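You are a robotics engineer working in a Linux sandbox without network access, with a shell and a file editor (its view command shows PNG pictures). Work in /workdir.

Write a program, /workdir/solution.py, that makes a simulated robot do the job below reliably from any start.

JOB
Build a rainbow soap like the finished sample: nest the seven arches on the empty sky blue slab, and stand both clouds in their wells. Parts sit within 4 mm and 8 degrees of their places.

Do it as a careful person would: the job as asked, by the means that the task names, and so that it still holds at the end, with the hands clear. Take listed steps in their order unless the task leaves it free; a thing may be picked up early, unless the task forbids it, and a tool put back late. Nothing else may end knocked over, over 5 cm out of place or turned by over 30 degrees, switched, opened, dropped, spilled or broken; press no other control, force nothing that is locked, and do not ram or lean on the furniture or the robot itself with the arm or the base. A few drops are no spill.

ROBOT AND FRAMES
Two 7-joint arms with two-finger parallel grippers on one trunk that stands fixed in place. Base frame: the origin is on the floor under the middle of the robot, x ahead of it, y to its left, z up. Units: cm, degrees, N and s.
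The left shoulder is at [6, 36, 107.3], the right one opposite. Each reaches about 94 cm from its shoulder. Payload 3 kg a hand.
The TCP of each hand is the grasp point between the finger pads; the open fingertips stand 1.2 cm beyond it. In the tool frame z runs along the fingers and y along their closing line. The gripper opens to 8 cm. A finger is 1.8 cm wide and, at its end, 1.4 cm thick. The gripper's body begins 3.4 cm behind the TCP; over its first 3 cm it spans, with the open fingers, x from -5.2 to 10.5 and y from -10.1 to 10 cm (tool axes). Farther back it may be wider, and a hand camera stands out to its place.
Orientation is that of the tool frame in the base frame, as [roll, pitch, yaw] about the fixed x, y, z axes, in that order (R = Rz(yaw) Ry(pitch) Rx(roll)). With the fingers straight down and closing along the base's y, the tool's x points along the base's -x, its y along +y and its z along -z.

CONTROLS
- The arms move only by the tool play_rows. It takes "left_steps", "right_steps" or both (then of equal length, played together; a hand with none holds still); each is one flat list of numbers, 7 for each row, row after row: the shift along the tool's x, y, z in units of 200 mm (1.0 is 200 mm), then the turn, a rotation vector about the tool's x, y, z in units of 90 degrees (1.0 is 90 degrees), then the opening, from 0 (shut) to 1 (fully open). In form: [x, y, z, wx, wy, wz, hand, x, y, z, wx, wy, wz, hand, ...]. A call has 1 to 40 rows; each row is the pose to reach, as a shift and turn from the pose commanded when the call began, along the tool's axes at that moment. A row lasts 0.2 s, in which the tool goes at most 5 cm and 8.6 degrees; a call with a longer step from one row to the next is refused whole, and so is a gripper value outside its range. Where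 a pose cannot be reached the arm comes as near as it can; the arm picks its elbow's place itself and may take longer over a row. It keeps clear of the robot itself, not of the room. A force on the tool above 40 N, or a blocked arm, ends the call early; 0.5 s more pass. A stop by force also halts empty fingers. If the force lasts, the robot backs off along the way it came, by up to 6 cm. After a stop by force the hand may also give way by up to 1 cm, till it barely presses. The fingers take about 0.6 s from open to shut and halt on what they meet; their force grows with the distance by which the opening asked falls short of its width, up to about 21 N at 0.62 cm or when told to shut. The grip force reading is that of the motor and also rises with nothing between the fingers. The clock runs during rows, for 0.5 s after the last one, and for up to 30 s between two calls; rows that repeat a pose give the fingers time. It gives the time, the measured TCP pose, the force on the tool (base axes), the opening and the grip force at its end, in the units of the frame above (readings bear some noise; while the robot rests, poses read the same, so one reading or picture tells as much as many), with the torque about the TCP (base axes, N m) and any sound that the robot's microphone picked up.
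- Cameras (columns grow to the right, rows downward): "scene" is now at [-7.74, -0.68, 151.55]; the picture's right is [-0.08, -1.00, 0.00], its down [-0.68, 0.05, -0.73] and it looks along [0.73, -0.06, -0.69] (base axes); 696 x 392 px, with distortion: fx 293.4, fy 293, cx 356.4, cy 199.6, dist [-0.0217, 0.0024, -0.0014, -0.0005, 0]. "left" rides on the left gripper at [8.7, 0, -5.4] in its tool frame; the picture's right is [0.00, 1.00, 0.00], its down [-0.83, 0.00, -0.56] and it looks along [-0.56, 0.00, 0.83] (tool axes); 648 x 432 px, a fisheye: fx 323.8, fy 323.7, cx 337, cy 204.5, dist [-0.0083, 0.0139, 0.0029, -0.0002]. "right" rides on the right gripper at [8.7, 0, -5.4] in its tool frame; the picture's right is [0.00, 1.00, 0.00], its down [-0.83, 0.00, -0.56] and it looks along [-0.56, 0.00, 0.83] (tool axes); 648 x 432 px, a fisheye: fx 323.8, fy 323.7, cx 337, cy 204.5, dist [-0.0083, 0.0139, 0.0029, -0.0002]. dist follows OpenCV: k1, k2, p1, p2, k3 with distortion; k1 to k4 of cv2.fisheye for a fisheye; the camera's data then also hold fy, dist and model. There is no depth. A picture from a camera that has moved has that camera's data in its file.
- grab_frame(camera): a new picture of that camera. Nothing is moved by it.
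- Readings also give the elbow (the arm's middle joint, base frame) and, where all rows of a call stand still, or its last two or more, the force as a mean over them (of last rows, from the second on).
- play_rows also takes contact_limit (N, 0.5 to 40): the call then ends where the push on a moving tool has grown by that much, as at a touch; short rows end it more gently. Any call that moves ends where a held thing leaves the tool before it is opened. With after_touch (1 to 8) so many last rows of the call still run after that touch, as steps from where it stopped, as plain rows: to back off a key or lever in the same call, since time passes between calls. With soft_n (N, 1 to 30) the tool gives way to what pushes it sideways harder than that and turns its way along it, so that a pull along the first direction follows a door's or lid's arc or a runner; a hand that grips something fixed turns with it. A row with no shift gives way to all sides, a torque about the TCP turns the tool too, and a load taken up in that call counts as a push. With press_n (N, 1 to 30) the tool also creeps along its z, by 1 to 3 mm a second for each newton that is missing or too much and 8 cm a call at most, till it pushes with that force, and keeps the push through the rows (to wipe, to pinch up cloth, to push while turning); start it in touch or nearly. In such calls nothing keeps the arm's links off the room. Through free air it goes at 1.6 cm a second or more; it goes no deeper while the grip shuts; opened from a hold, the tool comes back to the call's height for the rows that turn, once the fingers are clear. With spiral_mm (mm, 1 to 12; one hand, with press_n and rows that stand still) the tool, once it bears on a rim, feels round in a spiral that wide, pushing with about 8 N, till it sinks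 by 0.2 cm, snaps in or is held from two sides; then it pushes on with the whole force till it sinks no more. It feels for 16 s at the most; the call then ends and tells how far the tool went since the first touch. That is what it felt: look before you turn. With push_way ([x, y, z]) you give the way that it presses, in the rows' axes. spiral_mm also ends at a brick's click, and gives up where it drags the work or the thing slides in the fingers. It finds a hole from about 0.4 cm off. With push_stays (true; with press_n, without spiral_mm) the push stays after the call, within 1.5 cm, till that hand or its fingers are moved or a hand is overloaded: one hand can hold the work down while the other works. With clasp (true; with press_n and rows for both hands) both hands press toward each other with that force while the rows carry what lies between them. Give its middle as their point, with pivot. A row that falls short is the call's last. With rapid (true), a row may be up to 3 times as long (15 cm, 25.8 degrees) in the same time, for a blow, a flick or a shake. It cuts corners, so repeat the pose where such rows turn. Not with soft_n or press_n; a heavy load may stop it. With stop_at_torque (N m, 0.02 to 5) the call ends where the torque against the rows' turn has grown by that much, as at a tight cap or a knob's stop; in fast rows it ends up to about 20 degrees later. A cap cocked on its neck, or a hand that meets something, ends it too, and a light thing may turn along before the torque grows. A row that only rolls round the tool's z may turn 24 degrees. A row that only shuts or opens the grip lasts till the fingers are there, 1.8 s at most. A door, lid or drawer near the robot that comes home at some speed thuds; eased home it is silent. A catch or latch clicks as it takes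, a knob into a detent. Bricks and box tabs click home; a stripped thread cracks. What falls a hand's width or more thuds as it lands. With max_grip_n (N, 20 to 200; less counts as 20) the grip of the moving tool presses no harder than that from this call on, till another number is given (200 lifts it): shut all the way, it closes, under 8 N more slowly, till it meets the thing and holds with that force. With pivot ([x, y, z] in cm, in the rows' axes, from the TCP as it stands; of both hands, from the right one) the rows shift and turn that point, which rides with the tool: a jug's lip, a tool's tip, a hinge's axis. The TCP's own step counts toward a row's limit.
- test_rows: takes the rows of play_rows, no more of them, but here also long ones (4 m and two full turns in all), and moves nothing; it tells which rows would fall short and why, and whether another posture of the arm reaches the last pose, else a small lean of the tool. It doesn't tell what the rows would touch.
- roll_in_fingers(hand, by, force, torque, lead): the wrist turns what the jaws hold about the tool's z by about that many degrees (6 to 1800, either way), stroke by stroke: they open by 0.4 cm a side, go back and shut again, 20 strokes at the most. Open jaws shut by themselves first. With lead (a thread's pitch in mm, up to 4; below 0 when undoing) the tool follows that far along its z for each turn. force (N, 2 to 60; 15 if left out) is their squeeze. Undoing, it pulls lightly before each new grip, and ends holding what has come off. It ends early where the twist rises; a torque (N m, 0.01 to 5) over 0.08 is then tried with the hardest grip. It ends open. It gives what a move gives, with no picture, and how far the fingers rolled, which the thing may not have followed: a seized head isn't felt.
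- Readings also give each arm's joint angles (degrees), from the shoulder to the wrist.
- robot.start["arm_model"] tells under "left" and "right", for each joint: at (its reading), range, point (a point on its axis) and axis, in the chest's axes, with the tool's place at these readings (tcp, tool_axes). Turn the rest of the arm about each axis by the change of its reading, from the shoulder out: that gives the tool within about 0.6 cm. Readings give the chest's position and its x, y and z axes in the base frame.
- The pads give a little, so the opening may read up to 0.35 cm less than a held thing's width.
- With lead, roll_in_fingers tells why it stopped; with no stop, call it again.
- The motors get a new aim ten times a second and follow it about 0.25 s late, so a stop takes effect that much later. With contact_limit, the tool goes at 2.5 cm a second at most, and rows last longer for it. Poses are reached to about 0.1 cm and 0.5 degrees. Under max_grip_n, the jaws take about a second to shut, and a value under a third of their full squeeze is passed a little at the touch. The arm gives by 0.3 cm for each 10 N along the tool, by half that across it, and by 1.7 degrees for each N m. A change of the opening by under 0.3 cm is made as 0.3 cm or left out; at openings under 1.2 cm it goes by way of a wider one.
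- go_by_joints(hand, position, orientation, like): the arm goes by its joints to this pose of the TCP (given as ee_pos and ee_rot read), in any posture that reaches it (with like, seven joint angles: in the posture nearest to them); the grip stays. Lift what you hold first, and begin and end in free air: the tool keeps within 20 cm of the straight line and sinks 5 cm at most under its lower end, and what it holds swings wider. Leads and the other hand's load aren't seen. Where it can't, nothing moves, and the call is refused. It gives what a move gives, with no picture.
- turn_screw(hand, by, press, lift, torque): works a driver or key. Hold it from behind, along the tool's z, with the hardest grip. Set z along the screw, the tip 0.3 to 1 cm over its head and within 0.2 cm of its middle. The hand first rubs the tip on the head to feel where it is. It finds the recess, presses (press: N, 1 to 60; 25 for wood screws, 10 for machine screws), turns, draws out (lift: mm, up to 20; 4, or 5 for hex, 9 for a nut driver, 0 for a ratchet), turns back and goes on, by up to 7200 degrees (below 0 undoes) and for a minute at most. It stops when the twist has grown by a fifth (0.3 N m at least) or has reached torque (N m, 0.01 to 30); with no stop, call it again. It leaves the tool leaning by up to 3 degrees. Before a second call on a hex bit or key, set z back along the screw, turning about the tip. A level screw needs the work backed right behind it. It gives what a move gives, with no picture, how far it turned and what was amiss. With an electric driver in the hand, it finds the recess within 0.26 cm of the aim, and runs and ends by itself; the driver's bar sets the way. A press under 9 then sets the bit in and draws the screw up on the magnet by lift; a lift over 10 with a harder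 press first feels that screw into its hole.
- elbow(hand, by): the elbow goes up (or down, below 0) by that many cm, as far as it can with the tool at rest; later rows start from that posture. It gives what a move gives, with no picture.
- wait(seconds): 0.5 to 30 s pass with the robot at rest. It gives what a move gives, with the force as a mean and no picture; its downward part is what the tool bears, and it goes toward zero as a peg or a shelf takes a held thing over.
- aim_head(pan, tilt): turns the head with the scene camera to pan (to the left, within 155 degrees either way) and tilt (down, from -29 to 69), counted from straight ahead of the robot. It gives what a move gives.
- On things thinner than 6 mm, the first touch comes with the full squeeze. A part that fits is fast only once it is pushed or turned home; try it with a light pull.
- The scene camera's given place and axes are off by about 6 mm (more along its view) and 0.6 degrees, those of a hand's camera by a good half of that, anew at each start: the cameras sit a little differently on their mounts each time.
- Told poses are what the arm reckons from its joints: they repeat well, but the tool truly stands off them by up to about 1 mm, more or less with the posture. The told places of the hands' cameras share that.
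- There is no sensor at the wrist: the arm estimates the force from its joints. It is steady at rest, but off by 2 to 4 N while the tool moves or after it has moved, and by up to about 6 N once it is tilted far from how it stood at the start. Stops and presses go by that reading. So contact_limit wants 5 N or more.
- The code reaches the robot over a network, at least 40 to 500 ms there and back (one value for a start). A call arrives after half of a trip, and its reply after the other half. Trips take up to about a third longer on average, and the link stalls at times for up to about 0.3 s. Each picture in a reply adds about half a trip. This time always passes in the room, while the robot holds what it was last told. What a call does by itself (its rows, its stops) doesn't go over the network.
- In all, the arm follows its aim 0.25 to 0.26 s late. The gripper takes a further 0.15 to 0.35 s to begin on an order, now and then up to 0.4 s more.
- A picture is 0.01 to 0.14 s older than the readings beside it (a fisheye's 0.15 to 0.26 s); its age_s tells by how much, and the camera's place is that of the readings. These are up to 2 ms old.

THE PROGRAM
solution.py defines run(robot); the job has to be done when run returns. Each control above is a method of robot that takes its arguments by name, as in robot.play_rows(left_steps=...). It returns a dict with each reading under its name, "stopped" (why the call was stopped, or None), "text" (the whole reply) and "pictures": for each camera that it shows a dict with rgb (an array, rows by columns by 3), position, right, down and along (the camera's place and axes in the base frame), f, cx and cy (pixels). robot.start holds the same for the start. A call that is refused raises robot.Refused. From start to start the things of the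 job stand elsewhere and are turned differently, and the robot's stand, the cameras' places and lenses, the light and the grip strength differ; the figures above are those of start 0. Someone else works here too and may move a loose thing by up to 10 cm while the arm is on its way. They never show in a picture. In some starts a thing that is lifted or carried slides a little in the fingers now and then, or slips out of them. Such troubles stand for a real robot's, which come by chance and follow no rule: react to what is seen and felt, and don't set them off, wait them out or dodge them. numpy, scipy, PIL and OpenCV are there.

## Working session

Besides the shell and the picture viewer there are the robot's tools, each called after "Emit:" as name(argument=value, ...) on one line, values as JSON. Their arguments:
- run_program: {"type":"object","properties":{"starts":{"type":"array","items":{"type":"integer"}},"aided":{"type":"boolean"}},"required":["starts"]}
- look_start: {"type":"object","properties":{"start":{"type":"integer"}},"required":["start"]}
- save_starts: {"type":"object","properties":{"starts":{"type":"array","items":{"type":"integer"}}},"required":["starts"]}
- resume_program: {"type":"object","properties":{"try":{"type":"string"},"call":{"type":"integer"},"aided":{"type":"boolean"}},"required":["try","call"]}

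Start 0 reads:
time: 0.0
left_ee_pos: [57.77, 23.52, 107.73]
left_ee_rot: [-180.0, 0.0, 180.0]
left_ft_force: [0.0, 0.0, 0.0]
left_ft_torque: [0.0, 0.0, 0.0]
left_gripper_width: 8.01
left_finger_force: 0.1
left_joint angles: [6.2, -2.8, 7.3, 120.9, 0.4, 61.9, 13.2]
left_elbow: [12.52, 34.22, 139.3]
right_ee_pos: [57.52, -24.38, 109.04]
right_ee_rot: [180.0, 0.0, 180.0]
right_ft_force: [0.0, 0.0, 0.0]
right_ft_torque: [0.0, 0.0, 0.0]
right_gripper_width: 8.01
right_finger_force: 0.1
right_joint angles: [7.5, -4.1, 5.1, 120.5, 0.4, 63.6, 12.4]
right_elbow: [11.82, -34.5, 139.39]
chest position: [-0.0, -0.03, 107.29]
chest axes: [[1.0, 0.0, 0.0], [0.0, 1.0, 0.0], [0.0, 0.0, 1.0]]
head pan, tilt: [-4.5, 43.3]
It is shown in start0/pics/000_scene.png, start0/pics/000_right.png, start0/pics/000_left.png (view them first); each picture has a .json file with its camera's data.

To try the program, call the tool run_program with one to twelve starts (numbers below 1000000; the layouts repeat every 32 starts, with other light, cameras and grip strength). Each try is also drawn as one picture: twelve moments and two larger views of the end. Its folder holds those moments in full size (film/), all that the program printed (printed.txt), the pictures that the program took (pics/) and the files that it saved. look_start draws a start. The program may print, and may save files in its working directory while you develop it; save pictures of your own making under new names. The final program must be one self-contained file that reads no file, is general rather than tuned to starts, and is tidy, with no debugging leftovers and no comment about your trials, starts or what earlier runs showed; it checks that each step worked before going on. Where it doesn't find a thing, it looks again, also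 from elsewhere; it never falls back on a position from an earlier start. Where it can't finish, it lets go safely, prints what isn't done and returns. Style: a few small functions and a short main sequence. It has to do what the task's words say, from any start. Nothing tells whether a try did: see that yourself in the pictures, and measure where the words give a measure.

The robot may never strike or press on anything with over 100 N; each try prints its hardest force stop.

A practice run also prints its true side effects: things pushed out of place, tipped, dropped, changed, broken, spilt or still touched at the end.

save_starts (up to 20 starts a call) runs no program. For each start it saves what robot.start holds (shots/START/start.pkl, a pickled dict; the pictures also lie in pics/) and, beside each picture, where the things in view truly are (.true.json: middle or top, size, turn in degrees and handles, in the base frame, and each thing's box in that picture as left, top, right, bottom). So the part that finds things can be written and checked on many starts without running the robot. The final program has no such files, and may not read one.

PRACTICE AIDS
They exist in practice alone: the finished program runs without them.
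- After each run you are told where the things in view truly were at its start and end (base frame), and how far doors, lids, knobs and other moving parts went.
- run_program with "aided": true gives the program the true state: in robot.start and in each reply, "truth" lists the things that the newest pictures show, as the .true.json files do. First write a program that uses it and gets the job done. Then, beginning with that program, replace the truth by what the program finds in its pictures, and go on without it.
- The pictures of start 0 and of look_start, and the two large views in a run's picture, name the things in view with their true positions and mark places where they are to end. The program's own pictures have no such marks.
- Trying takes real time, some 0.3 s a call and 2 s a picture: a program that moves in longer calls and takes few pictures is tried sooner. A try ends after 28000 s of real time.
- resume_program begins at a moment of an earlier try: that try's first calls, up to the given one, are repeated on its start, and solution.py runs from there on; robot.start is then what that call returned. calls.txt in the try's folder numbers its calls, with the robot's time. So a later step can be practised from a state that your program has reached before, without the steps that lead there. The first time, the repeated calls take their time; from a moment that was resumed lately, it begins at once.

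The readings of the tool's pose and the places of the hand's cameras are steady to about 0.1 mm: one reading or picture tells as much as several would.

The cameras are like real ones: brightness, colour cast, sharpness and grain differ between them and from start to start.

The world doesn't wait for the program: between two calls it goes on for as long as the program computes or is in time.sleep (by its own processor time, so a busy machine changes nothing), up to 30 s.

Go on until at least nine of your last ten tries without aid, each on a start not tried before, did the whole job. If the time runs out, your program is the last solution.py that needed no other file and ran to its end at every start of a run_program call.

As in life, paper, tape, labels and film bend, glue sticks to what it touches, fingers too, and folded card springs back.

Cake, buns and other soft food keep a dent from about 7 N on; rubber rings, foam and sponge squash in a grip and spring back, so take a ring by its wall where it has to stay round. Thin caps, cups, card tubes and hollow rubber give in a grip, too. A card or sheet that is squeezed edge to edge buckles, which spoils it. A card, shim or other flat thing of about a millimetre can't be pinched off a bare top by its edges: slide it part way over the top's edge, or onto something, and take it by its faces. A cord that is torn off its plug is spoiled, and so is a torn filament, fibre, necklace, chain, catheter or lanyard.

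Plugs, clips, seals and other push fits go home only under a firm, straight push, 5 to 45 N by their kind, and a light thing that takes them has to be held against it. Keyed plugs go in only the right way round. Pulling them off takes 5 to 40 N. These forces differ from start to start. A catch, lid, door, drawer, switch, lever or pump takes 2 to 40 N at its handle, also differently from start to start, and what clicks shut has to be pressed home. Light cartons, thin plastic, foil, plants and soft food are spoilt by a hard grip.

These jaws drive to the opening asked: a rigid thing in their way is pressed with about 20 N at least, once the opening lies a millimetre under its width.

```bash
cd /workdir; ls -laR . | head -50; cat start0/pics/*.json; nproc; free -g; python3 -c "import cv2, scipy, numpy; print(cv2.__version__, scipy.__version__, numpy.__version__)"
```

```text
.:
total 16
drwxr-xr-x  4 agent agent 4096 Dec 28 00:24 .
drwxr-xr-x 22 root  root  4096 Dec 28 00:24 ..
drwxr-xr-x  2 agent agent 4096 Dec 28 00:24 pics
drwxr-xr-x  3 agent agent 4096 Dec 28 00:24 start0

./pics:
total 8
drwxr-xr-x 2 agent agent 4096 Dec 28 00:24 .
drwxr-xr-x 4 agent agent 4096 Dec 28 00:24 ..

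./start0:
total 12
drwxr-xr-x 3 agent agent 4096 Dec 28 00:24 .
drwxr-xr-x 4 agent agent 4096 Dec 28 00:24 ..
drwxr-xr-x 2 agent agent 4096 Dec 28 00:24 pics

./start0/pics:
total 1104
drwxr-xr-x 2 agent agent   4096 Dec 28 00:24 .
drwxr-xr-x 3 agent agent   4096 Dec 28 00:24 ..
-rw-r--r-- 1 agent agent    270 Jan  1  1970 000_left.json
-rw-r--r-- 1 agent agent 376084 Jan  1  1970 000_left.png
-rw-r--r-- 1 agent agent    273 Jan  1  1970 000_right.json
-rw-r--r-- 1 agent agent 357008 Jan  1  1970 000_right.png
-rw-r--r-- 1 agent agent    277 Jan  1  1970 000_scene.json
-rw-r--r-- 1 agent agent 371316 Jan  1  1970 000_scene.png
{"position": [49.19, 23.5, 113.06], "right": [0.0004, 1.0, -0.0018], "down": [0.8265, 0.0006, 0.5629], "along": [0.5629, -0.0017, -0.8266], "f": 323.8, "cx": 337.0, "cy": 204.5, "fy": 323.7, "dist": [-0.0083, 0.0139, 0.0029, -0.0002], "model": "fisheye", "age_s": 0.246}{"position": [48.88, -24.46, 114.42], "right": [-0.0004, 1.0, -0.0018], "down": [0.8268, 0.0013, 0.5624], "along": [0.5624, -0.0014, -0.8268], "f": 323.8, "cx": 337.0, "cy": 204.5, "fy": 323.7, "dist": [-0.0083, 0.0139, 0.0029, -0.0002], "model": "fisheye", "age_s": 0.191}{"position": [-7.74, -0.68, 151.55], "right": [-0.0784, -0.9969, 0.0], "down": [-0.6837, 0.0538, -0.7277], "along": [0.7255, -0.0571, -0.6859], "f": 293.4, "cx": 356.4, "cy": 199.6, "fy": 293.0, "dist": [-0.0217, 0.0024, -0.0014, -0.0005, 0], "model": "radial", "age_s": 0.029}2
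               total        used        free      shared  buff/cache   available
Mem:               3           0           3           0           0           3
Swap:              0           0           0
4.12.0 1.16.1 2.3.5
```

View /workdir/start0/pics/000_scene.png

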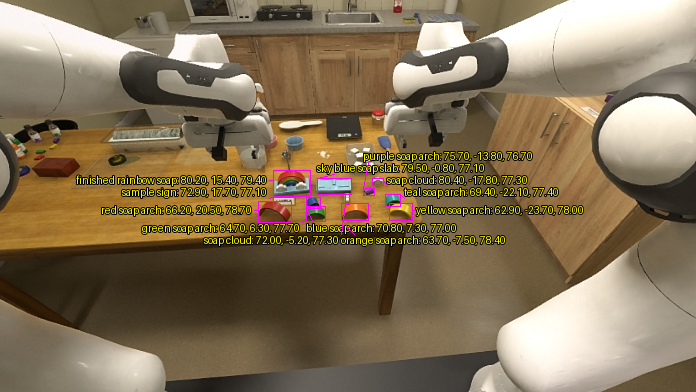

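View /workdir/start0/pics/000_right.png

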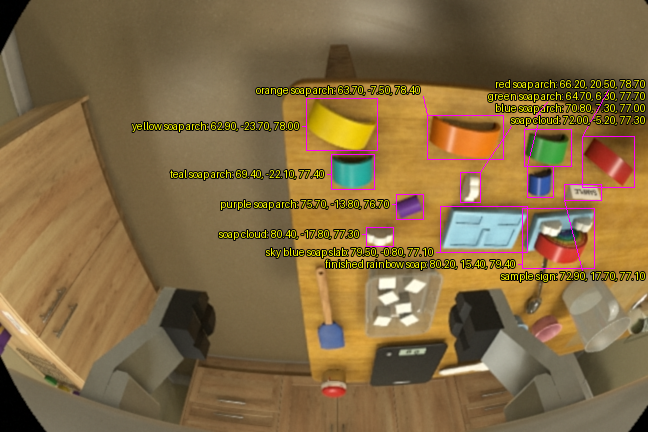

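View /workdir/start0/pics/000_left.png

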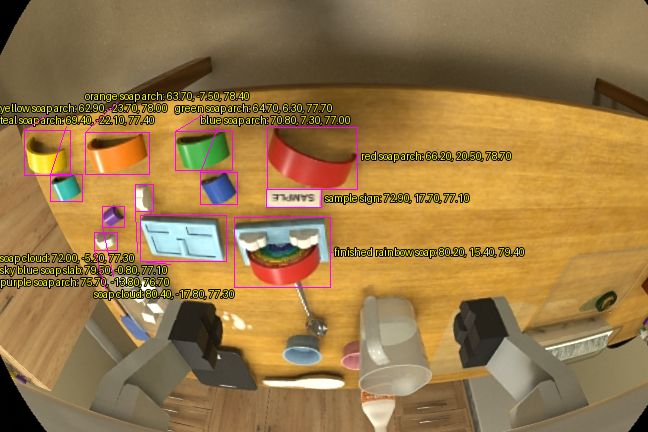

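Emit:
save_starts(starts=[0,1,2,3,4,5,6,7,8,9,10,11,12,13,14,15])

```text
shots/0: start.pkl, pics/000_scene.true.json, pics/000_right.true.json, pics/000_left.true.json
shots/1: start.pkl, pics/000_scene.true.json, pics/000_right.true.json, pics/000_left.true.json
shots/2: start.pkl, pics/000_scene.true.json, pics/000_right.true.json, pics/000_left.true.json
shots/3: start.pkl, pics/000_scene.true.json, pics/000_right.true.json, pics/000_left.true.json
shots/4: start.pkl, pics/000_scene.true.json, pics/000_right.true.json, pics/000_left.true.json
shots/5: start.pkl, pics/000_scene.true.json, pics/000_right.true.json, pics/000_left.true.json
shots/6: start.pkl, pics/000_scene.true.json, pics/000_right.true.json, pics/000_left.true.json
shots/7: start.pkl, pics/000_scene.true.json, pics/000_right.true.json, pics/000_left.true.json
shots/8: start.pkl, pics/000_scene.true.json, pics/000_right.true.json, pics/000_left.true.json
shots/9: start.pkl, pics/000_scene.true.json, pics/000_right.true.json, pics/000_left.true.json
shots/10: start.pkl, pics/000_scene.true.json, pics/000_right.true.json, pics/000_left.true.json
shots/11: start.pkl, pics/000_scene.true.json, pics/000_right.true.json, pics/000_left.true.json
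shots/12: start.pkl, pics/000_scene.true.json, pics/000_right.true.json, pics/000_left.true.json
shots/13: start.pkl, pics/000_scene.true.json, pics/000_right.true.json, pics/000_left.true.json
shots/14: start.pkl, pics/000_scene.true.json, pics/000_right.true.json, pics/000_left.true.json
shots/15: start.pkl, pics/000_scene.true.json, pics/000_right.true.json, pics/000_left.true.json
```

Emit:
look_start(start=1)

```text
time: 0.0
left_ee_pos: [53.79, 27.15, 103.97]
left_ee_rot: [180.0, 0.0, -180.0]
left_ft_force: [0.0, 0.0, 0.0]
left_ft_torque: [0.0, 0.0, 0.0]
left_gripper_width: 7.99
left_finger_force: 0.1
left_joint angles: [6.0, -8.4, 4.4, 133.1, 0.8, 55.3, 9.9]
left_elbow: [9.41, 35.01, 139.8]
right_ee_pos: [65.1, -23.53, 106.25]
right_ee_rot: [180.0, 0.0, -180.0]
right_ft_force: [0.0, 0.0, 0.0]
right_ft_torque: [0.0, 0.0, 0.0]
right_gripper_width: 7.99
right_finger_force: 0.1
right_joint angles: [7.4, 10.1, 4.8, 106.9, -0.9, 63.1, 12.5]
right_elbow: [19.41, -33.61, 137.0]
chest position: [0.01, -0.02, 107.3]
chest axes: [[1.0, 0.0, 0.0], [0.0, 1.0, 0.0], [0.0, 0.0, 1.0]]
head pan, tilt: [-19.7, 44.2]
pictures: runs/002_start1/pics/000_scene.png, runs/002_start1/pics/000_right.png, runs/002_start1/pics/000_left.png
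```

```bash
cd /workdir; ls shots/0/pics; cat shots/0/pics/000_scene.true.json; echo; python3 -c "
import pickle
s=pickle.load(open('shots/0/start.pkl','rb'))
for k,v in s.items():
    if k=='pictures':
        for c,p in v.items(): print(c,{a:(b.shape if a=='rgb' else b) for a,b in p.items()})
    else: print(k,v)
"
```

```text
000_left.json
000_left.png
000_left.true.json
000_right.json
000_right.png
000_right.true.json
000_scene.json
000_scene.png
000_scene.true.json
{"time_s": 0.0, "things": [{"name": "sky blue soap slab", "centre": [79.5, -0.8, 77.1], "size": [13.2, 7.2, 2.2], "yaw": -93.0, "tilt": 0, "foot_top_z": [76.0, 78.1], "box": [317, 178, 351, 194]}, {"name": "purple soap arch", "centre": [75.7, -13.8, 76.7], "size": [2.8, 3.4, 1.4], "yaw": 26.0, "tilt": 0, "foot_top_z": [76.0, 77.4], "box": [363, 188, 374, 195]}, {"name": "blue soap arch", "centre": [70.8, 7.3, 77.0], "size": [4.1, 3.4, 2.1], "yaw": 107.0, "tilt": 0, "foot_top_z": [76.0, 78.1], "box": [306, 197, 320, 208]}, {"name": "teal soap arch", "centre": [69.4, -22.1, 77.4], "size": [5.5, 3.4, 2.7], "yaw": -88.0, "tilt": 0, "foot_top_z": [76.0, 78.7], "box": [385, 194, 400, 206]}, {"name": "green soap arch", "centre": [64.7, 6.3, 77.7], "size": [6.8, 3.4, 3.4], "yaw": -86.0, "tilt": 0, "foot_top_z": [76.0, 79.4], "box": [306, 206, 325, 221]}, {"name": "yellow soap arch", "centre": [62.9, -23.7, 78.0], "size": [8.1, 3.4, 4.0], "yaw": 67.0, "tilt": 0, "foot_top_z": [76.0, 80.0], "box": [389, 203, 412, 220]}, {"name": "orange soap arch", "centre": [63.7, -7.5, 78.4], "size": [9.4, 3.4, 4.7], "yaw": -92.0, "tilt": 0, "foot_top_z": [76.0, 80.7], "box": [341, 203, 368, 220]}, {"name": "red soap arch", "centre": [66.2, 20.5, 78.7], "size": [10.7, 3.4, 5.4], "yaw": -111.0, "tilt": 0, "foot_top_z": [76.0, 81.4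], "box": [258, 201, 291, 222]}, {"name": "soap cloud", "centre": [72.0, -5.2, 77.3], "size": [4.0, 1.4, 2.7], "yaw": 177.0, "tilt": 0, "foot_top_z": [76.0, 78.7], "box": [345, 194, 349, 204]}, {"name": "soap cloud", "centre": [80.4, -17.8, 77.3], "size": [4.0, 1.4, 2.7], "yaw": 88.0, "tilt": 0, "foot_top_z": [76.0, 78.7], "box": [372, 178, 383, 185]}, {"name": "sample sign", "centre": [72.9, 17.7, 77.1], "size": [7.2, 2.8, 2.2], "yaw": -92.0, "tilt": 0, "foot_top_z": [76.0, 78.2], "box": [273, 197, 295, 205]}, {"name": "finished rainbow soap", "centre": [80.2, 15.4, 79.4], "size": [13.2, 7.2, 6.8], "yaw": -86.0, "tilt": 0, "foot_top_z": [76.0, 82.8], "box": [273, 170, 310, 196]}]}
stopped None
text time: 0.0
left_ee_pos: [57.77, 23.52, 107.73]
left_ee_rot: [-180.0, 0.0, 180.0]
left_ft_force: [0.0, 0.0, 0.0]
left_ft_torque: [0.0, 0.0, 0.0]
left_gripper_width: 8.01
left_finger_force: 0.1
left_joint angles: [6.2, -2.8, 7.3, 120.9, 0.4, 61.9, 13.2]
left_elbow: [12.52, 34.22, 139.3]
right_ee_pos: [57.52, -24.38, 109.04]
right_ee_rot: [180.0, 0.0, 180.0]
right_ft_force: [0.0, 0.0, 0.0]
right_ft_torque: [0.0, 0.0, 0.0]
right_gripper_width: 8.01
right_finger_force: 0.1
right_joint angles: [7.5, -4.1, 5.1, 120.5, 0.4, 63.6, 12.4]
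right_elbow: [11.82, -34.5, 139.39]
chest position: [-0.0, -0.03, 107.29]
chest axes: [[1.0, 0.0, 0.0], [0.0, 1.0, 0.0], [0.0, 0.0, 1.0]]
head pan, tilt: [-4.5, 43.3]
time 0.0
left_ee_pos [57.77, 23.52, 107.73]
left_ee_rot [-180.0, 0.0, 180.0]
left_ft_force [0.0, 0.0, 0.0]
left_ft_torque [0.0, 0.0, 0.0]
left_gripper_width 8.01
left_finger_force 0.1
left_joint angles [6.2, -2.8, 7.3, 120.9, 0.4, 61.9, 13.2]
left_elbow [12.52, 34.22, 139.3]
right_ee_pos [57.52, -24.38, 109.04]
right_ee_rot [180.0, 0.0, 180.0]
right_ft_force [0.0, 0.0, 0.0]
right_ft_torque [0.0, 0.0, 0.0]
right_gripper_width 8.01
right_finger_force 0.1
right_joint angles [7.5, -4.1, 5.1, 120.5, 0.4, 63.6, 12.4]
right_elbow [11.82, -34.5, 139.39]
chest position [-0.0, -0.03, 107.29]
chest axes [[1.0, 0.0, 0.0], [0.0, 1.0, 0.0], [0.0, 0.0, 1.0]]
head pan, tilt [-4.5, 43.3]
scene {'position': array([ -7.74,  -0.68, 151.55]), 'right': array([-0.0784, -0.9969,  0.    ]), 'down': array([-0.6837,  0.0538, -0.7277]), 'along': array([ 0.7255, -0.0571, -0.6859]), 'f': 293.4, 'cx': 356.4, 'cy': 199.6, 'fy': 293.0, 'dist': array([-0.0217,  0.0024, -0.0014, -0.0005,  0.    ]), 'model': 'radial', 'age_s': 0.029, 'rgb': (392, 696, 3)}
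right {'position': array([ 48.88, -24.46, 114.42]), 'right': array([-4.0e-04,  1.0e+00, -1.8e-03]), 'down': array([0.8268, 0.0013, 0.5624]), 'along': array([ 0.5624, -0.0014, -0.8268]), 'f': 323.8, 'cx': 337.0, 'cy': 204.5, 'fy': 323.7, 'dist': array([-0.0083,  0.0139,  0.0029, -0.0002]), 'model': 'fisheye', 'age_s': 0.191, 'rgb': (432, 648, 3)}
left {'position': array([ 49.19,  23.5 , 113.06]), 'right': array([ 4.0e-04,  1.0e+00, -1.8e-03]), 'down': array([8.265e-01, 6.000e-04, 5.629e-01]), 'along': array([ 0.5629, -0.0017, -0.8266]), 'f': 323.8, 'cx': 337.0, 'cy': 204.5, 'fy': 323.7, 'dist': array([-0.0083,  0.0139,  0.0029, -0.0002]), 'model': 'fisheye', 'age_s': 0.246, 'rgb': (432, 648, 3)}
arm_model {'left': {'at': [6.17, -2.78, 7.3, 120.89, 0.41, 61.88, 13.25], 'range': [[-164.0, 164.0], [-99.0, 99.0], [-164.0, 164.0], [6.0, 174.0], [-164.0, 164.0], [-33.0, 179.0], [-209.0, 119.0]], 'point': [[6.0, 36.0, 0.0], [6.0, 36.0, 0.0], [4.47, 36.17, 31.56], [12.49, 34.24, 31.96], [49.22, 25.52, 21.13], [49.22, 25.52, 21.13], [57.79, 23.5, 10.43]], 'axis': [[0.0, 0.0, -1.0], [0.1075, 0.9942, 0.0], [0.0483, -0.0052, -0.9988], [0.2328, 0.9725, 0.0062], [-0.8584, 0.2025, 0.4714], [0.2295, 0.9733, -0.0001], [0.0, 0.0001, 1.0]], 'slides': [False, False, False, False, False, False, False], 'tcp': [57.78, 23.5, 0.43], 'tool_axes': [[-1.0, 0.0004, 0.0], [0.0004, 1.0, -0.0001], [0.0, -0.0001, -1.0]]}, 'right': {'at': [7.5, -4.11, 5.12, 120.49, 0.41, 63.63, 12.41], 'range': [[-164.0, 164.0], [-99.0, 99.0], [-164.0, 164.0], [6.0, 174.0], [-164.0, 164.0], [-33.0, 179.0], [-209.0, 119.0]], 'point': [[6.0, -36.0, 0.0], [6.0, -36.0, 0.0], [3.76, -36.3, 31.52], [11.79, -34.5, 32.11], [48.95, -26.25, 22.43], [48.95, -26.25, 22.43], [57.54, -24.36, 11.72]], 'axis': [[0.0, 0.0, 1.0], [-0.1306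, 0.9914, 0.0], [-0.071, -0.0093, 0.9974], [-0.2183, 0.9759, -0.0064], [0.8748, 0.1927, -0.4446], [-0.2151, 0.9766, 0.0001], [-0.0005, 0.0, -1.0]], 'slides': [False, False, False, False, False, False, False], 'tcp': [57.53, -24.36, 1.72], 'tool_axes': [[-1.0, -0.0003, 0.0005], [-0.0003, 1.0, 0.0], [-0.0005, 0.0, -1.0]]}}
```

View /workdir/runs/002_start1/pics/000_right.png

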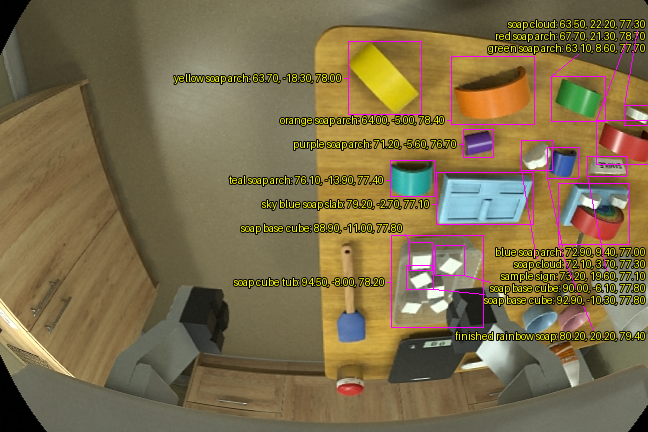

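View /workdir/runs/002_start1/pics/000_scene.png

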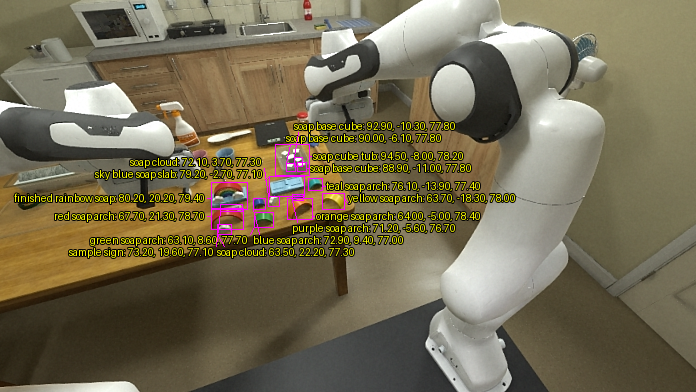

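Emit:
save_starts(starts=[16,17,18,19,20,21])

```text
shots/16: start.pkl, pics/000_scene.true.json, pics/000_right.true.json, pics/000_left.true.json
shots/17: start.pkl, pics/000_scene.true.json, pics/000_right.true.json, pics/000_left.true.json
shots/18: start.pkl, pics/000_scene.true.json, pics/000_right.true.json, pics/000_left.true.json
shots/19: start.pkl, pics/000_scene.true.json, pics/000_right.true.json, pics/000_left.true.json
shots/20: start.pkl, pics/000_scene.true.json, pics/000_right.true.json, pics/000_left.true.json
shots/21: start.pkl, pics/000_scene.true.json, pics/000_right.true.json, pics/000_left.true.json
```

```bash
cd /workdir; cat > tab.py <<'E'
import json,glob,pickle,sys
for s in range(22):
    T={}
    for c in ['scene','left','right']:
        for t in json.load(open(f'shots/{s}/pics/000_{c}.true.json'))['things']:
            T[(t['name'],tuple(t['centre']))]=t
    st=pickle.load(open(f'shots/{s}/start.pkl','rb'))
    print('==',s,st['left_ee_pos'],st['right_ee_pos'],st['head pan, tilt'], st['left_ee_rot'],st['right_ee_rot'])
    for t in sorted(T.values(),key=lambda t:t['name']):
        if 'cube' in t['name'] and 'tub' not in t['name']: continue
        if s<6 or 'slab' in t['name'] or 'finished' in t['name'] or t['tilt']: print('  ',t['name'],t['centre'],t['size'],t['yaw'],t['tilt'],t['foot_top_z'],[k for k in t if k not in('name','centre','size','yaw','tilt','foot_top_z','box')])
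E
python3 tab.py
```

```text
== 0 [57.77, 23.52, 107.73] [57.52, -24.38, 109.04] [-4.5, 43.3] [-180.0, 0.0, 180.0] [180.0, 0.0, 180.0]
   blue soap arch [70.8, 7.3, 77.0] [4.1, 3.4, 2.1] 107.0 0 [76.0, 78.1] []
   finished rainbow soap [80.2, 15.4, 79.4] [13.2, 7.2, 6.8] -86.0 0 [76.0, 82.8] []
   green soap arch [64.7, 6.3, 77.7] [6.8, 3.4, 3.4] -86.0 0 [76.0, 79.4] []
   orange soap arch [63.7, -7.5, 78.4] [9.4, 3.4, 4.7] -92.0 0 [76.0, 80.7] []
   purple soap arch [75.7, -13.8, 76.7] [2.8, 3.4, 1.4] 26.0 0 [76.0, 77.4] []
   red soap arch [66.2, 20.5, 78.7] [10.7, 3.4, 5.4] -111.0 0 [76.0, 81.4] []
   sample sign [72.9, 17.7, 77.1] [7.2, 2.8, 2.2] -92.0 0 [76.0, 78.2] []
   sky blue soap slab [79.5, -0.8, 77.1] [13.2, 7.2, 2.2] -93.0 0 [76.0, 78.1] []
   soap cloud [72.0, -5.2, 77.3] [4.0, 1.4, 2.7] 177.0 0 [76.0, 78.7] []
   soap cloud [80.4, -17.8, 77.3] [4.0, 1.4, 2.7] 88.0 0 [76.0, 78.7] []
   teal soap arch [69.4, -22.1, 77.4] [5.5, 3.4, 2.7] -88.0 0 [76.0, 78.7] []
   yellow soap arch [62.9, -23.7, 78.0] [8.1, 3.4, 4.0] 67.0 0 [76.0, 80.0] []
== 1 [53.79, 27.15, 103.97] [65.1, -23.53, 106.25] [-19.7, 44.2] [180.0, 0.0, -180.0] [180.0, 0.0, -180.0]
   blue soap arch [72.9, 9.4, 77.0] [4.1, 3.4, 2.1] 96.0 0 [76.0, 78.1] []
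   finished rainbow soap [80.2, 20.2, 79.4] [13.2, 7.2, 6.8] -90.0 0 [76.0, 82.8] []
   green soap arch [63.1, 8.6, 77.7] [6.8, 3.4, 3.4] -96.0 0 [76.0, 79.4] []
   orange soap arch [64.0, -5.0, 78.4] [9.4, 3.4, 4.7] 114.0 0 [76.0, 80.7] []
   purple soap arch [71.2, -5.6, 76.7] [2.8, 3.4, 1.4] -164.0 0 [76.0, 77.4] []
   red soap arch [67.7, 21.3, 78.7] [10.7, 3.4, 5.4] -89.0 0 [76.0, 81.4] []
   sample sign [73.2, 19.6, 77.1] [7.2, 2.8, 2.2] -88.0 0 [76.0, 78.2] []
   sky blue soap slab [79.2, -2.7, 77.1] [13.2, 7.2, 2.2] -90.0 0 [76.0, 78.1] []
   soap cloud [63.5, 22.2, 77.3] [4.0, 1.4, 2.7] -93.0 0 [76.0, 78.7] []
   soap cloud [72.1, 3.7, 77.3] [4.0, 1.4, 2.7] 135.0 0 [76.0, 78.7] []
   soap cube tub [94.5, -8.0, 78.2] [17.0, 12.0, 4.5] 3.0 0 [76.0, 80.5] []
   teal soap arch [76.1, -13.9, 77.4] [5.5, 3.4, 2.7] -85.0 0 [76.0, 78.7] []
   yellow soap arch [63.7, -18.3, 78.0] [8.1, 3.4, 4.0] -134.0 0 [76.0, 80.0] []
== 2 [53.76, 19.26, 100.09] [59.16, -24.94, 101.76] [-21.8, 42.6] [-180.0, 0.1, -180.0] [180.0, 0.0, 180.0]
   blue soap arch [71.9, 1.4, 77.0] [4.1, 3.4, 2.1] -86.0 0 [76.0, 78.1] []
   finished rainbow soap [79.2, 9.5, 79.4] [13.2, 7.2, 6.8] -90.0 0 [76.0, 82.8] []
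   green soap arch [64.3, -0.3, 77.7] [6.8, 3.4, 3.4] -90.0 0 [76.0, 79.4] []
   orange soap arch [63.6, -13.9, 78.4] [9.4, 3.4, 4.7] 104.0 0 [76.0, 80.7] []
   purple soap arch [81.2, -26.3, 76.7] [2.8, 3.4, 1.4] 68.0 0 [76.0, 77.4] []
   red soap arch [65.4, 12.8, 78.7] [10.7, 3.4, 5.4] -121.0 0 [76.0, 81.4] []
   sample sign [73.0, 11.5, 77.1] [7.2, 2.8, 2.2] -90.0 0 [76.0, 78.2] []
   sky blue soap slab [79.3, -10.3, 77.1] [13.2, 7.2, 2.2] -78.0 0 [76.0, 78.1] []
   soap cloud [59.7, -3.1, 77.3] [4.0, 1.4, 2.7] 73.0 0 [76.0, 78.7] []
   soap cloud [71.0, -18.3, 77.3] [4.0, 1.4, 2.7] -58.0 0 [76.0, 78.7] []
   soap cube tub [94.5, -18.0, 78.2] [17.0, 12.0, 4.5] 3.0 0 [76.0, 80.5] []
   teal soap arch [72.9, -26.8, 77.4] [5.5, 3.4, 2.7] 159.0 0 [76.0, 78.7] []
   yellow soap arch [65.1, -28.7, 78.0] [8.1, 3.4, 4.0] -111.0 0 [76.0, 80.1] []
== 3 [60.88, 23.08, 109.07] [47.08, -22.4, 103.53] [-7.3, 42.2] [180.0, 0.0, 180.0] [179.9, 0.2, 180.0]
   blue soap arch [66.5, 3.4, 77.0] [4.1, 3.4, 2.1] -20.0 0 [76.0, 78.1] []
   finished rainbow soap [79.8, 6.1, 79.4] [13.2, 7.2, 6.8] -84.0 0 [76.0, 82.8] []
   green soap arch [62.4, -9.5, 77.7] [6.8, 3.4, 3.4] -78.0 0 [76.0, 79.4] []
   orange soap arch [65.6, -21.0, 78.4] [9.4, 3.4, 4.7] -114.0 0 [76.0, 80.7] []
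   purple soap arch [81.7, -25.2, 76.7] [2.8, 3.4, 1.4] -170.0 0 [76.0, 77.4] []
   red soap arch [63.8, 14.7, 78.7] [10.7, 3.4, 5.4] 92.0 0 [76.0, 81.4] []
   sample sign [72.2, 7.6, 77.1] [7.2, 2.8, 2.2] -90.0 0 [76.0, 78.2] []
   sky blue soap slab [78.5, -14.5, 77.1] [13.2, 7.2, 2.2] -90.0 0 [76.0, 78.1] []
   soap cloud [72.0, -0.8, 77.3] [4.0, 1.4, 2.7] 72.0 0 [76.0, 78.7] []
   soap cloud [69.9, -7.0, 77.3] [4.0, 1.4, 2.7] -19.0 0 [76.0, 78.7] []
   teal soap arch [80.5, -33.0, 77.4] [5.5, 3.4, 2.7] 109.0 0 [76.0, 78.7] []
   yellow soap arch [70.8, -33.8, 78.0] [8.1, 3.4, 4.0] -121.0 0 [76.0, 80.0] []
== 4 [52.9, 20.23, 104.19] [51.51, -18.61, 104.4] [0.8, 43.7] [-180.0, 0.0, 180.0] [179.9, 0.0, -180.0]
   blue soap arch [66.2, 1.2, 77.0] [4.1, 3.4, 2.1] 66.0 0 [76.0, 78.1] []
   finished rainbow soap [75.2, 21.6, 79.4] [13.2, 7.2, 6.8] -90.0 0 [76.0, 82.8] []
   green soap arch [67.2, 11.6, 77.7] [6.8, 3.4, 3.4] -84.0 0 [76.0, 79.4] []
   orange soap arch [58.8, -3.1, 78.4] [9.4, 3.4, 4.7] -107.0 0 [76.0, 80.7] []
   purple soap arch [72.6, -16.5, 76.7] [2.8, 3.4, 1.4] -20.0 0 [76.0, 77.4] []
   red soap arch [59.4, 23.6, 78.7] [10.7, 3.4, 5.4] -80.0 0 [76.0, 81.4] []
   sample sign [66.1, 21.0, 77.1] [7.2, 2.8, 2.2] -111.0 0 [76.0, 78.2] []
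   sky blue soap slab [74.6, 4.7, 77.1] [13.2, 7.2, 2.2] -88.0 0 [76.0, 78.1] []
   soap cloud [73.4, -7.9, 77.3] [4.0, 1.4, 2.7] 123.0 0 [76.0, 78.7] []
   soap cloud [62.2, -11.4, 77.3] [4.0, 1.4, 2.7] -21.0 0 [76.0, 78.7] []
   teal soap arch [66.5, -18.4, 77.4] [5.5, 3.4, 2.7] -91.0 0 [76.0, 78.7] []
   yellow soap arch [58.8, -19.0, 78.0] [8.1, 3.4, 4.0] 99.0 0 [76.0, 80.0] []
== 5 [57.87, 12.51, 105.6] [56.87, -27.11, 108.76] [-6.4, 43.2] [-180.0, 0.0, 179.9] [180.0, 0.0, 180.0]
   blue soap arch [72.2, 3.3, 77.0] [4.1, 3.4, 2.1] -111.0 0 [76.0, 78.1] []
   finished rainbow soap [80.3, 10.5, 79.4] [13.2, 7.2, 6.8] -92.0 0 [76.0, 82.8] []
   green soap arch [63.4, 3.7, 77.7] [6.8, 3.4, 3.4] -94.0 0 [76.0, 79.4] []
   orange soap arch [64.5, -14.6, 78.4] [9.4, 3.4, 4.7] 84.0 0 [76.0, 80.7] []
   purple soap arch [81.1, -20.6, 76.7] [2.8, 3.4, 1.4] -106.0 0 [76.0, 77.4] []
   red soap arch [62.5, 15.8, 78.7] [10.7, 3.4, 5.4] -93.0 0 [76.0, 81.4] []
   sample sign [69.3, 13.4, 77.1] [7.2, 2.8, 2.2] -92.0 0 [76.0, 78.2] []
   sky blue soap slab [79.2, -8.5, 77.1] [13.2, 7.2, 2.2] -85.0 0 [76.0, 78.1] []
   soap cloud [72.3, -18.6, 77.3] [4.0, 1.4, 2.7] -14.0 0 [76.0, 78.7] []
   soap cloud [65.8, -3.5, 77.3] [4.0, 1.4, 2.7] 61.0 0 [76.0, 78.7] []
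   teal soap arch [72.5, -25.4, 77.4] [5.5, 3.4, 2.7] 127.0 0 [76.0, 78.7] []
   yellow soap arch [65.0, -26.5, 78.0] [8.1, 3.4, 4.0] -98.0 0 [76.0, 80.1] []
== 6 [49.2, 22.43, 104.68] [52.03, -24.18, 104.83] [6.9, 44.2] [-180.0, 0.0, 180.0] [180.0, 0.0, 180.0]
   finished rainbow soap [79.5, 17.9, 79.4] [13.2, 7.2, 6.8] -88.0 0 [76.0, 82.8] []
   sky blue soap slab [78.5, -4.0, 77.1] [13.2, 7.2, 2.2] 91.0 0 [76.0, 78.1] []
== 7 [48.54, 18.36, 109.76] [48.78, -21.8, 107.26] [-4.1, 40.7] [180.0, 0.0, -180.0] [180.0, 0.0, -180.0]
   sky blue soap slab [83.5, -14.5, 77.1] [13.2, 7.2, 2.2] -96.0 0 [76.0, 78.1] []
== 8 [52.49, 13.13, 105.41] [47.59, -34.11, 106.39] [-2.5, 43.6] [-180.0, 0.0, 180.0] [-180.0, 0.0, 180.0]
   finished rainbow soap [75.1, 6.6, 79.4] [13.2, 7.2, 6.8] -92.0 0 [76.0, 82.8] []
   sky blue soap slab [78.6, -10.2, 77.1] [13.2, 7.2, 2.2] -180.0 0 [76.0, 78.1] []
== 9 [50.44, 22.91, 102.67] [51.64, -24.97, 110.0] [-3.2, 46.4] [-180.0, 0.0, -179.9] [-180.0, 0.0, -179.9]
   sky blue soap slab [74.1, -9.6, 77.1] [13.2, 7.2, 2.2] -146.0 0 [76.0, 78.1] []
== 10 [50.58, 23.81, 105.84] [47.85, -24.66, 105.8] [-1.4, 44.3] [179.9, 0.1, 179.9] [-180.0, -0.1, 179.9]
   finished rainbow soap [74.2, 9.5, 79.4] [13.2, 7.2, 6.8] -90.0 0 [76.0, 82.8] []
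   sky blue soap slab [73.9, -10.5, 77.1] [13.2, 7.2, 2.2] -101.0 0 [76.0, 78.1] []
== 11 [52.64, 26.75, 106.52] [57.32, -16.95, 102.67] [1.5, 44.0] [-180.0, 0.0, -179.9] [-180.0, 0.0, 179.9]
   finished rainbow soap [75.0, 15.4, 79.4] [13.2, 7.2, 6.8] -88.0 0 [76.0, 82.8] []
   sky blue soap slab [75.3, -2.1, 77.1] [13.2, 7.2, 2.2] -88.0 0 [76.0, 78.1] []
== 12 [64.49, 15.89, 103.67] [52.0, -22.31, 104.29] [2.1, 47.4] [-180.0, 0.0, -180.0] [-179.9, 0.0, 180.0]
   finished rainbow soap [74.2, 9.5, 79.4] [13.2, 7.2, 6.8] -90.0 0 [76.0, 82.8] []
   sky blue soap slab [73.2, -7.4, 77.1] [13.2, 7.2, 2.2] -83.0 0 [76.0, 78.1] []
== 13 [54.19, 18.08, 110.27] [57.11, -27.21, 107.73] [0.9, 41.0] [180.0, 0.0, -180.0] [180.0, 0.0, 180.0]
   sky blue soap slab [85.2, -8.7, 77.1] [13.2, 7.2, 2.2] -87.0 0 [76.0, 78.1] []
== 14 [61.24, 14.14, 100.18] [56.33, -24.15, 106.03] [-0.1, 45.0] [-180.0, 0.0, 180.0] [180.0, 0.0, -179.9]
   finished rainbow soap [74.9, 10.1, 79.4] [13.2, 7.2, 6.8] -90.0 0 [76.0, 82.8] []
   sky blue soap slab [75.3, -11.0, 77.1] [13.2, 7.2, 2.2] -87.0 0 [76.0, 78.1] []
== 15 [63.63, 24.26, 108.23] [62.91, -25.56, 103.15] [9.1, 47.9] [179.9, 0.1, 179.9] [180.0, 0.0, 179.9]
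   finished rainbow soap [69.9, 18.1, 79.4] [13.2, 7.2, 6.8] -94.0 0 [76.0, 82.8] []
   sky blue soap slab [70.2, 0.7, 77.1] [13.2, 7.2, 2.2] -93.0 0 [76.0, 78.1] []
== 16 [50.06, 17.77, 107.64] [53.95, -25.64, 103.31] [5.9, 46.5] [-180.0, 0.0, 180.0] [180.0, 0.1, -180.0]
   finished rainbow soap [74.2, 14.5, 79.4] [13.2, 7.2, 6.8] -90.0 0 [76.0, 82.8] []
   sky blue soap slab [74.6, -3.0, 77.1] [13.2, 7.2, 2.2] -87.0 0 [76.0, 78.1] []
== 17 [56.32, 16.01, 109.56] [55.65, -23.71, 103.22] [-6.8, 47.1] [180.0, 0.0, -180.0] [-180.0, 0.0, -180.0]
   finished rainbow soap [70.3, 11.8, 79.4] [13.2, 7.2, 6.8] -87.0 0 [76.0, 82.8] []
   sky blue soap slab [69.1, -7.3, 77.1] [13.2, 7.2, 2.2] -93.0 0 [76.0, 78.1] []
== 18 [67.56, 12.14, 105.9] [56.71, -39.73, 109.07] [-1.1, 44.7] [179.9, 0.0, -180.0] [-180.0, 0.0, 180.0]
   finished rainbow soap [74.2, 4.5, 79.4] [13.2, 7.2, 6.8] -90.0 0 [76.0, 82.8] []
   sky blue soap slab [74.9, -15.8, 77.1] [13.2, 7.2, 2.2] -93.0 0 [76.0, 78.1] []
== 19 [58.49, 14.74, 105.47] [55.12, -31.53, 109.34] [3.4, 48.9] [180.0, 0.0, -179.9] [180.0, 0.0, 180.0]
   finished rainbow soap [74.2, 9.5, 79.4] [13.2, 7.2, 6.8] -90.0 0 [76.0, 82.8] []
   sky blue soap slab [74.9, -7.7, 77.1] [13.2, 7.2, 2.2] -86.0 0 [76.0, 78.1] []
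== 20 [57.58, 30.78, 102.34] [51.17, -12.31, 101.13] [7.6, 44.3] [180.0, 0.0, 179.9] [180.0, 0.0, 180.0]
   finished rainbow soap [80.6, 22.8, 79.4] [13.2, 7.2, 6.8] -90.0 0 [76.0, 82.8] []
   sky blue soap slab [79.7, -0.5, 77.1] [13.2, 7.2, 2.2] -83.0 0 [76.0, 78.1] []
== 21 [50.74, 19.07, 105.59] [58.94, -27.16, 104.97] [5.9, 42.9] [-180.0, 0.0, 179.9] [-180.0, 0.0, 179.9]
   finished rainbow soap [84.2, 14.5, 79.4] [13.2, 7.2, 6.8] -90.0 0 [76.0, 82.8] []
   sky blue soap slab [84.3, -1.6, 77.1] [13.2, 7.2, 2.2] -88.0 0 [76.0, 78.1] []
```

```bash
cd /workdir; cat > mont.py <<'E'
import cv2,sys,numpy as np
ims=[cv2.imread(f'shots/{s}/pics/000_{sys.argv[1]}.png') for s in map(int,sys.argv[3:])]
while len(ims)%3: ims.append(ims[0]*0)
cv2.imwrite(sys.argv[2],np.vstack([np.hstack(ims[i:i+3]) for i in range(0,len(ims),3)]))
E
mkdir -p v; python3 mont.py right v/a.png 2 3 4 5 6 7 8 9 10; python3 mont.py left v/b.png 2 3 4 5 6 7 8 9 10
```

```text
(no output)
```

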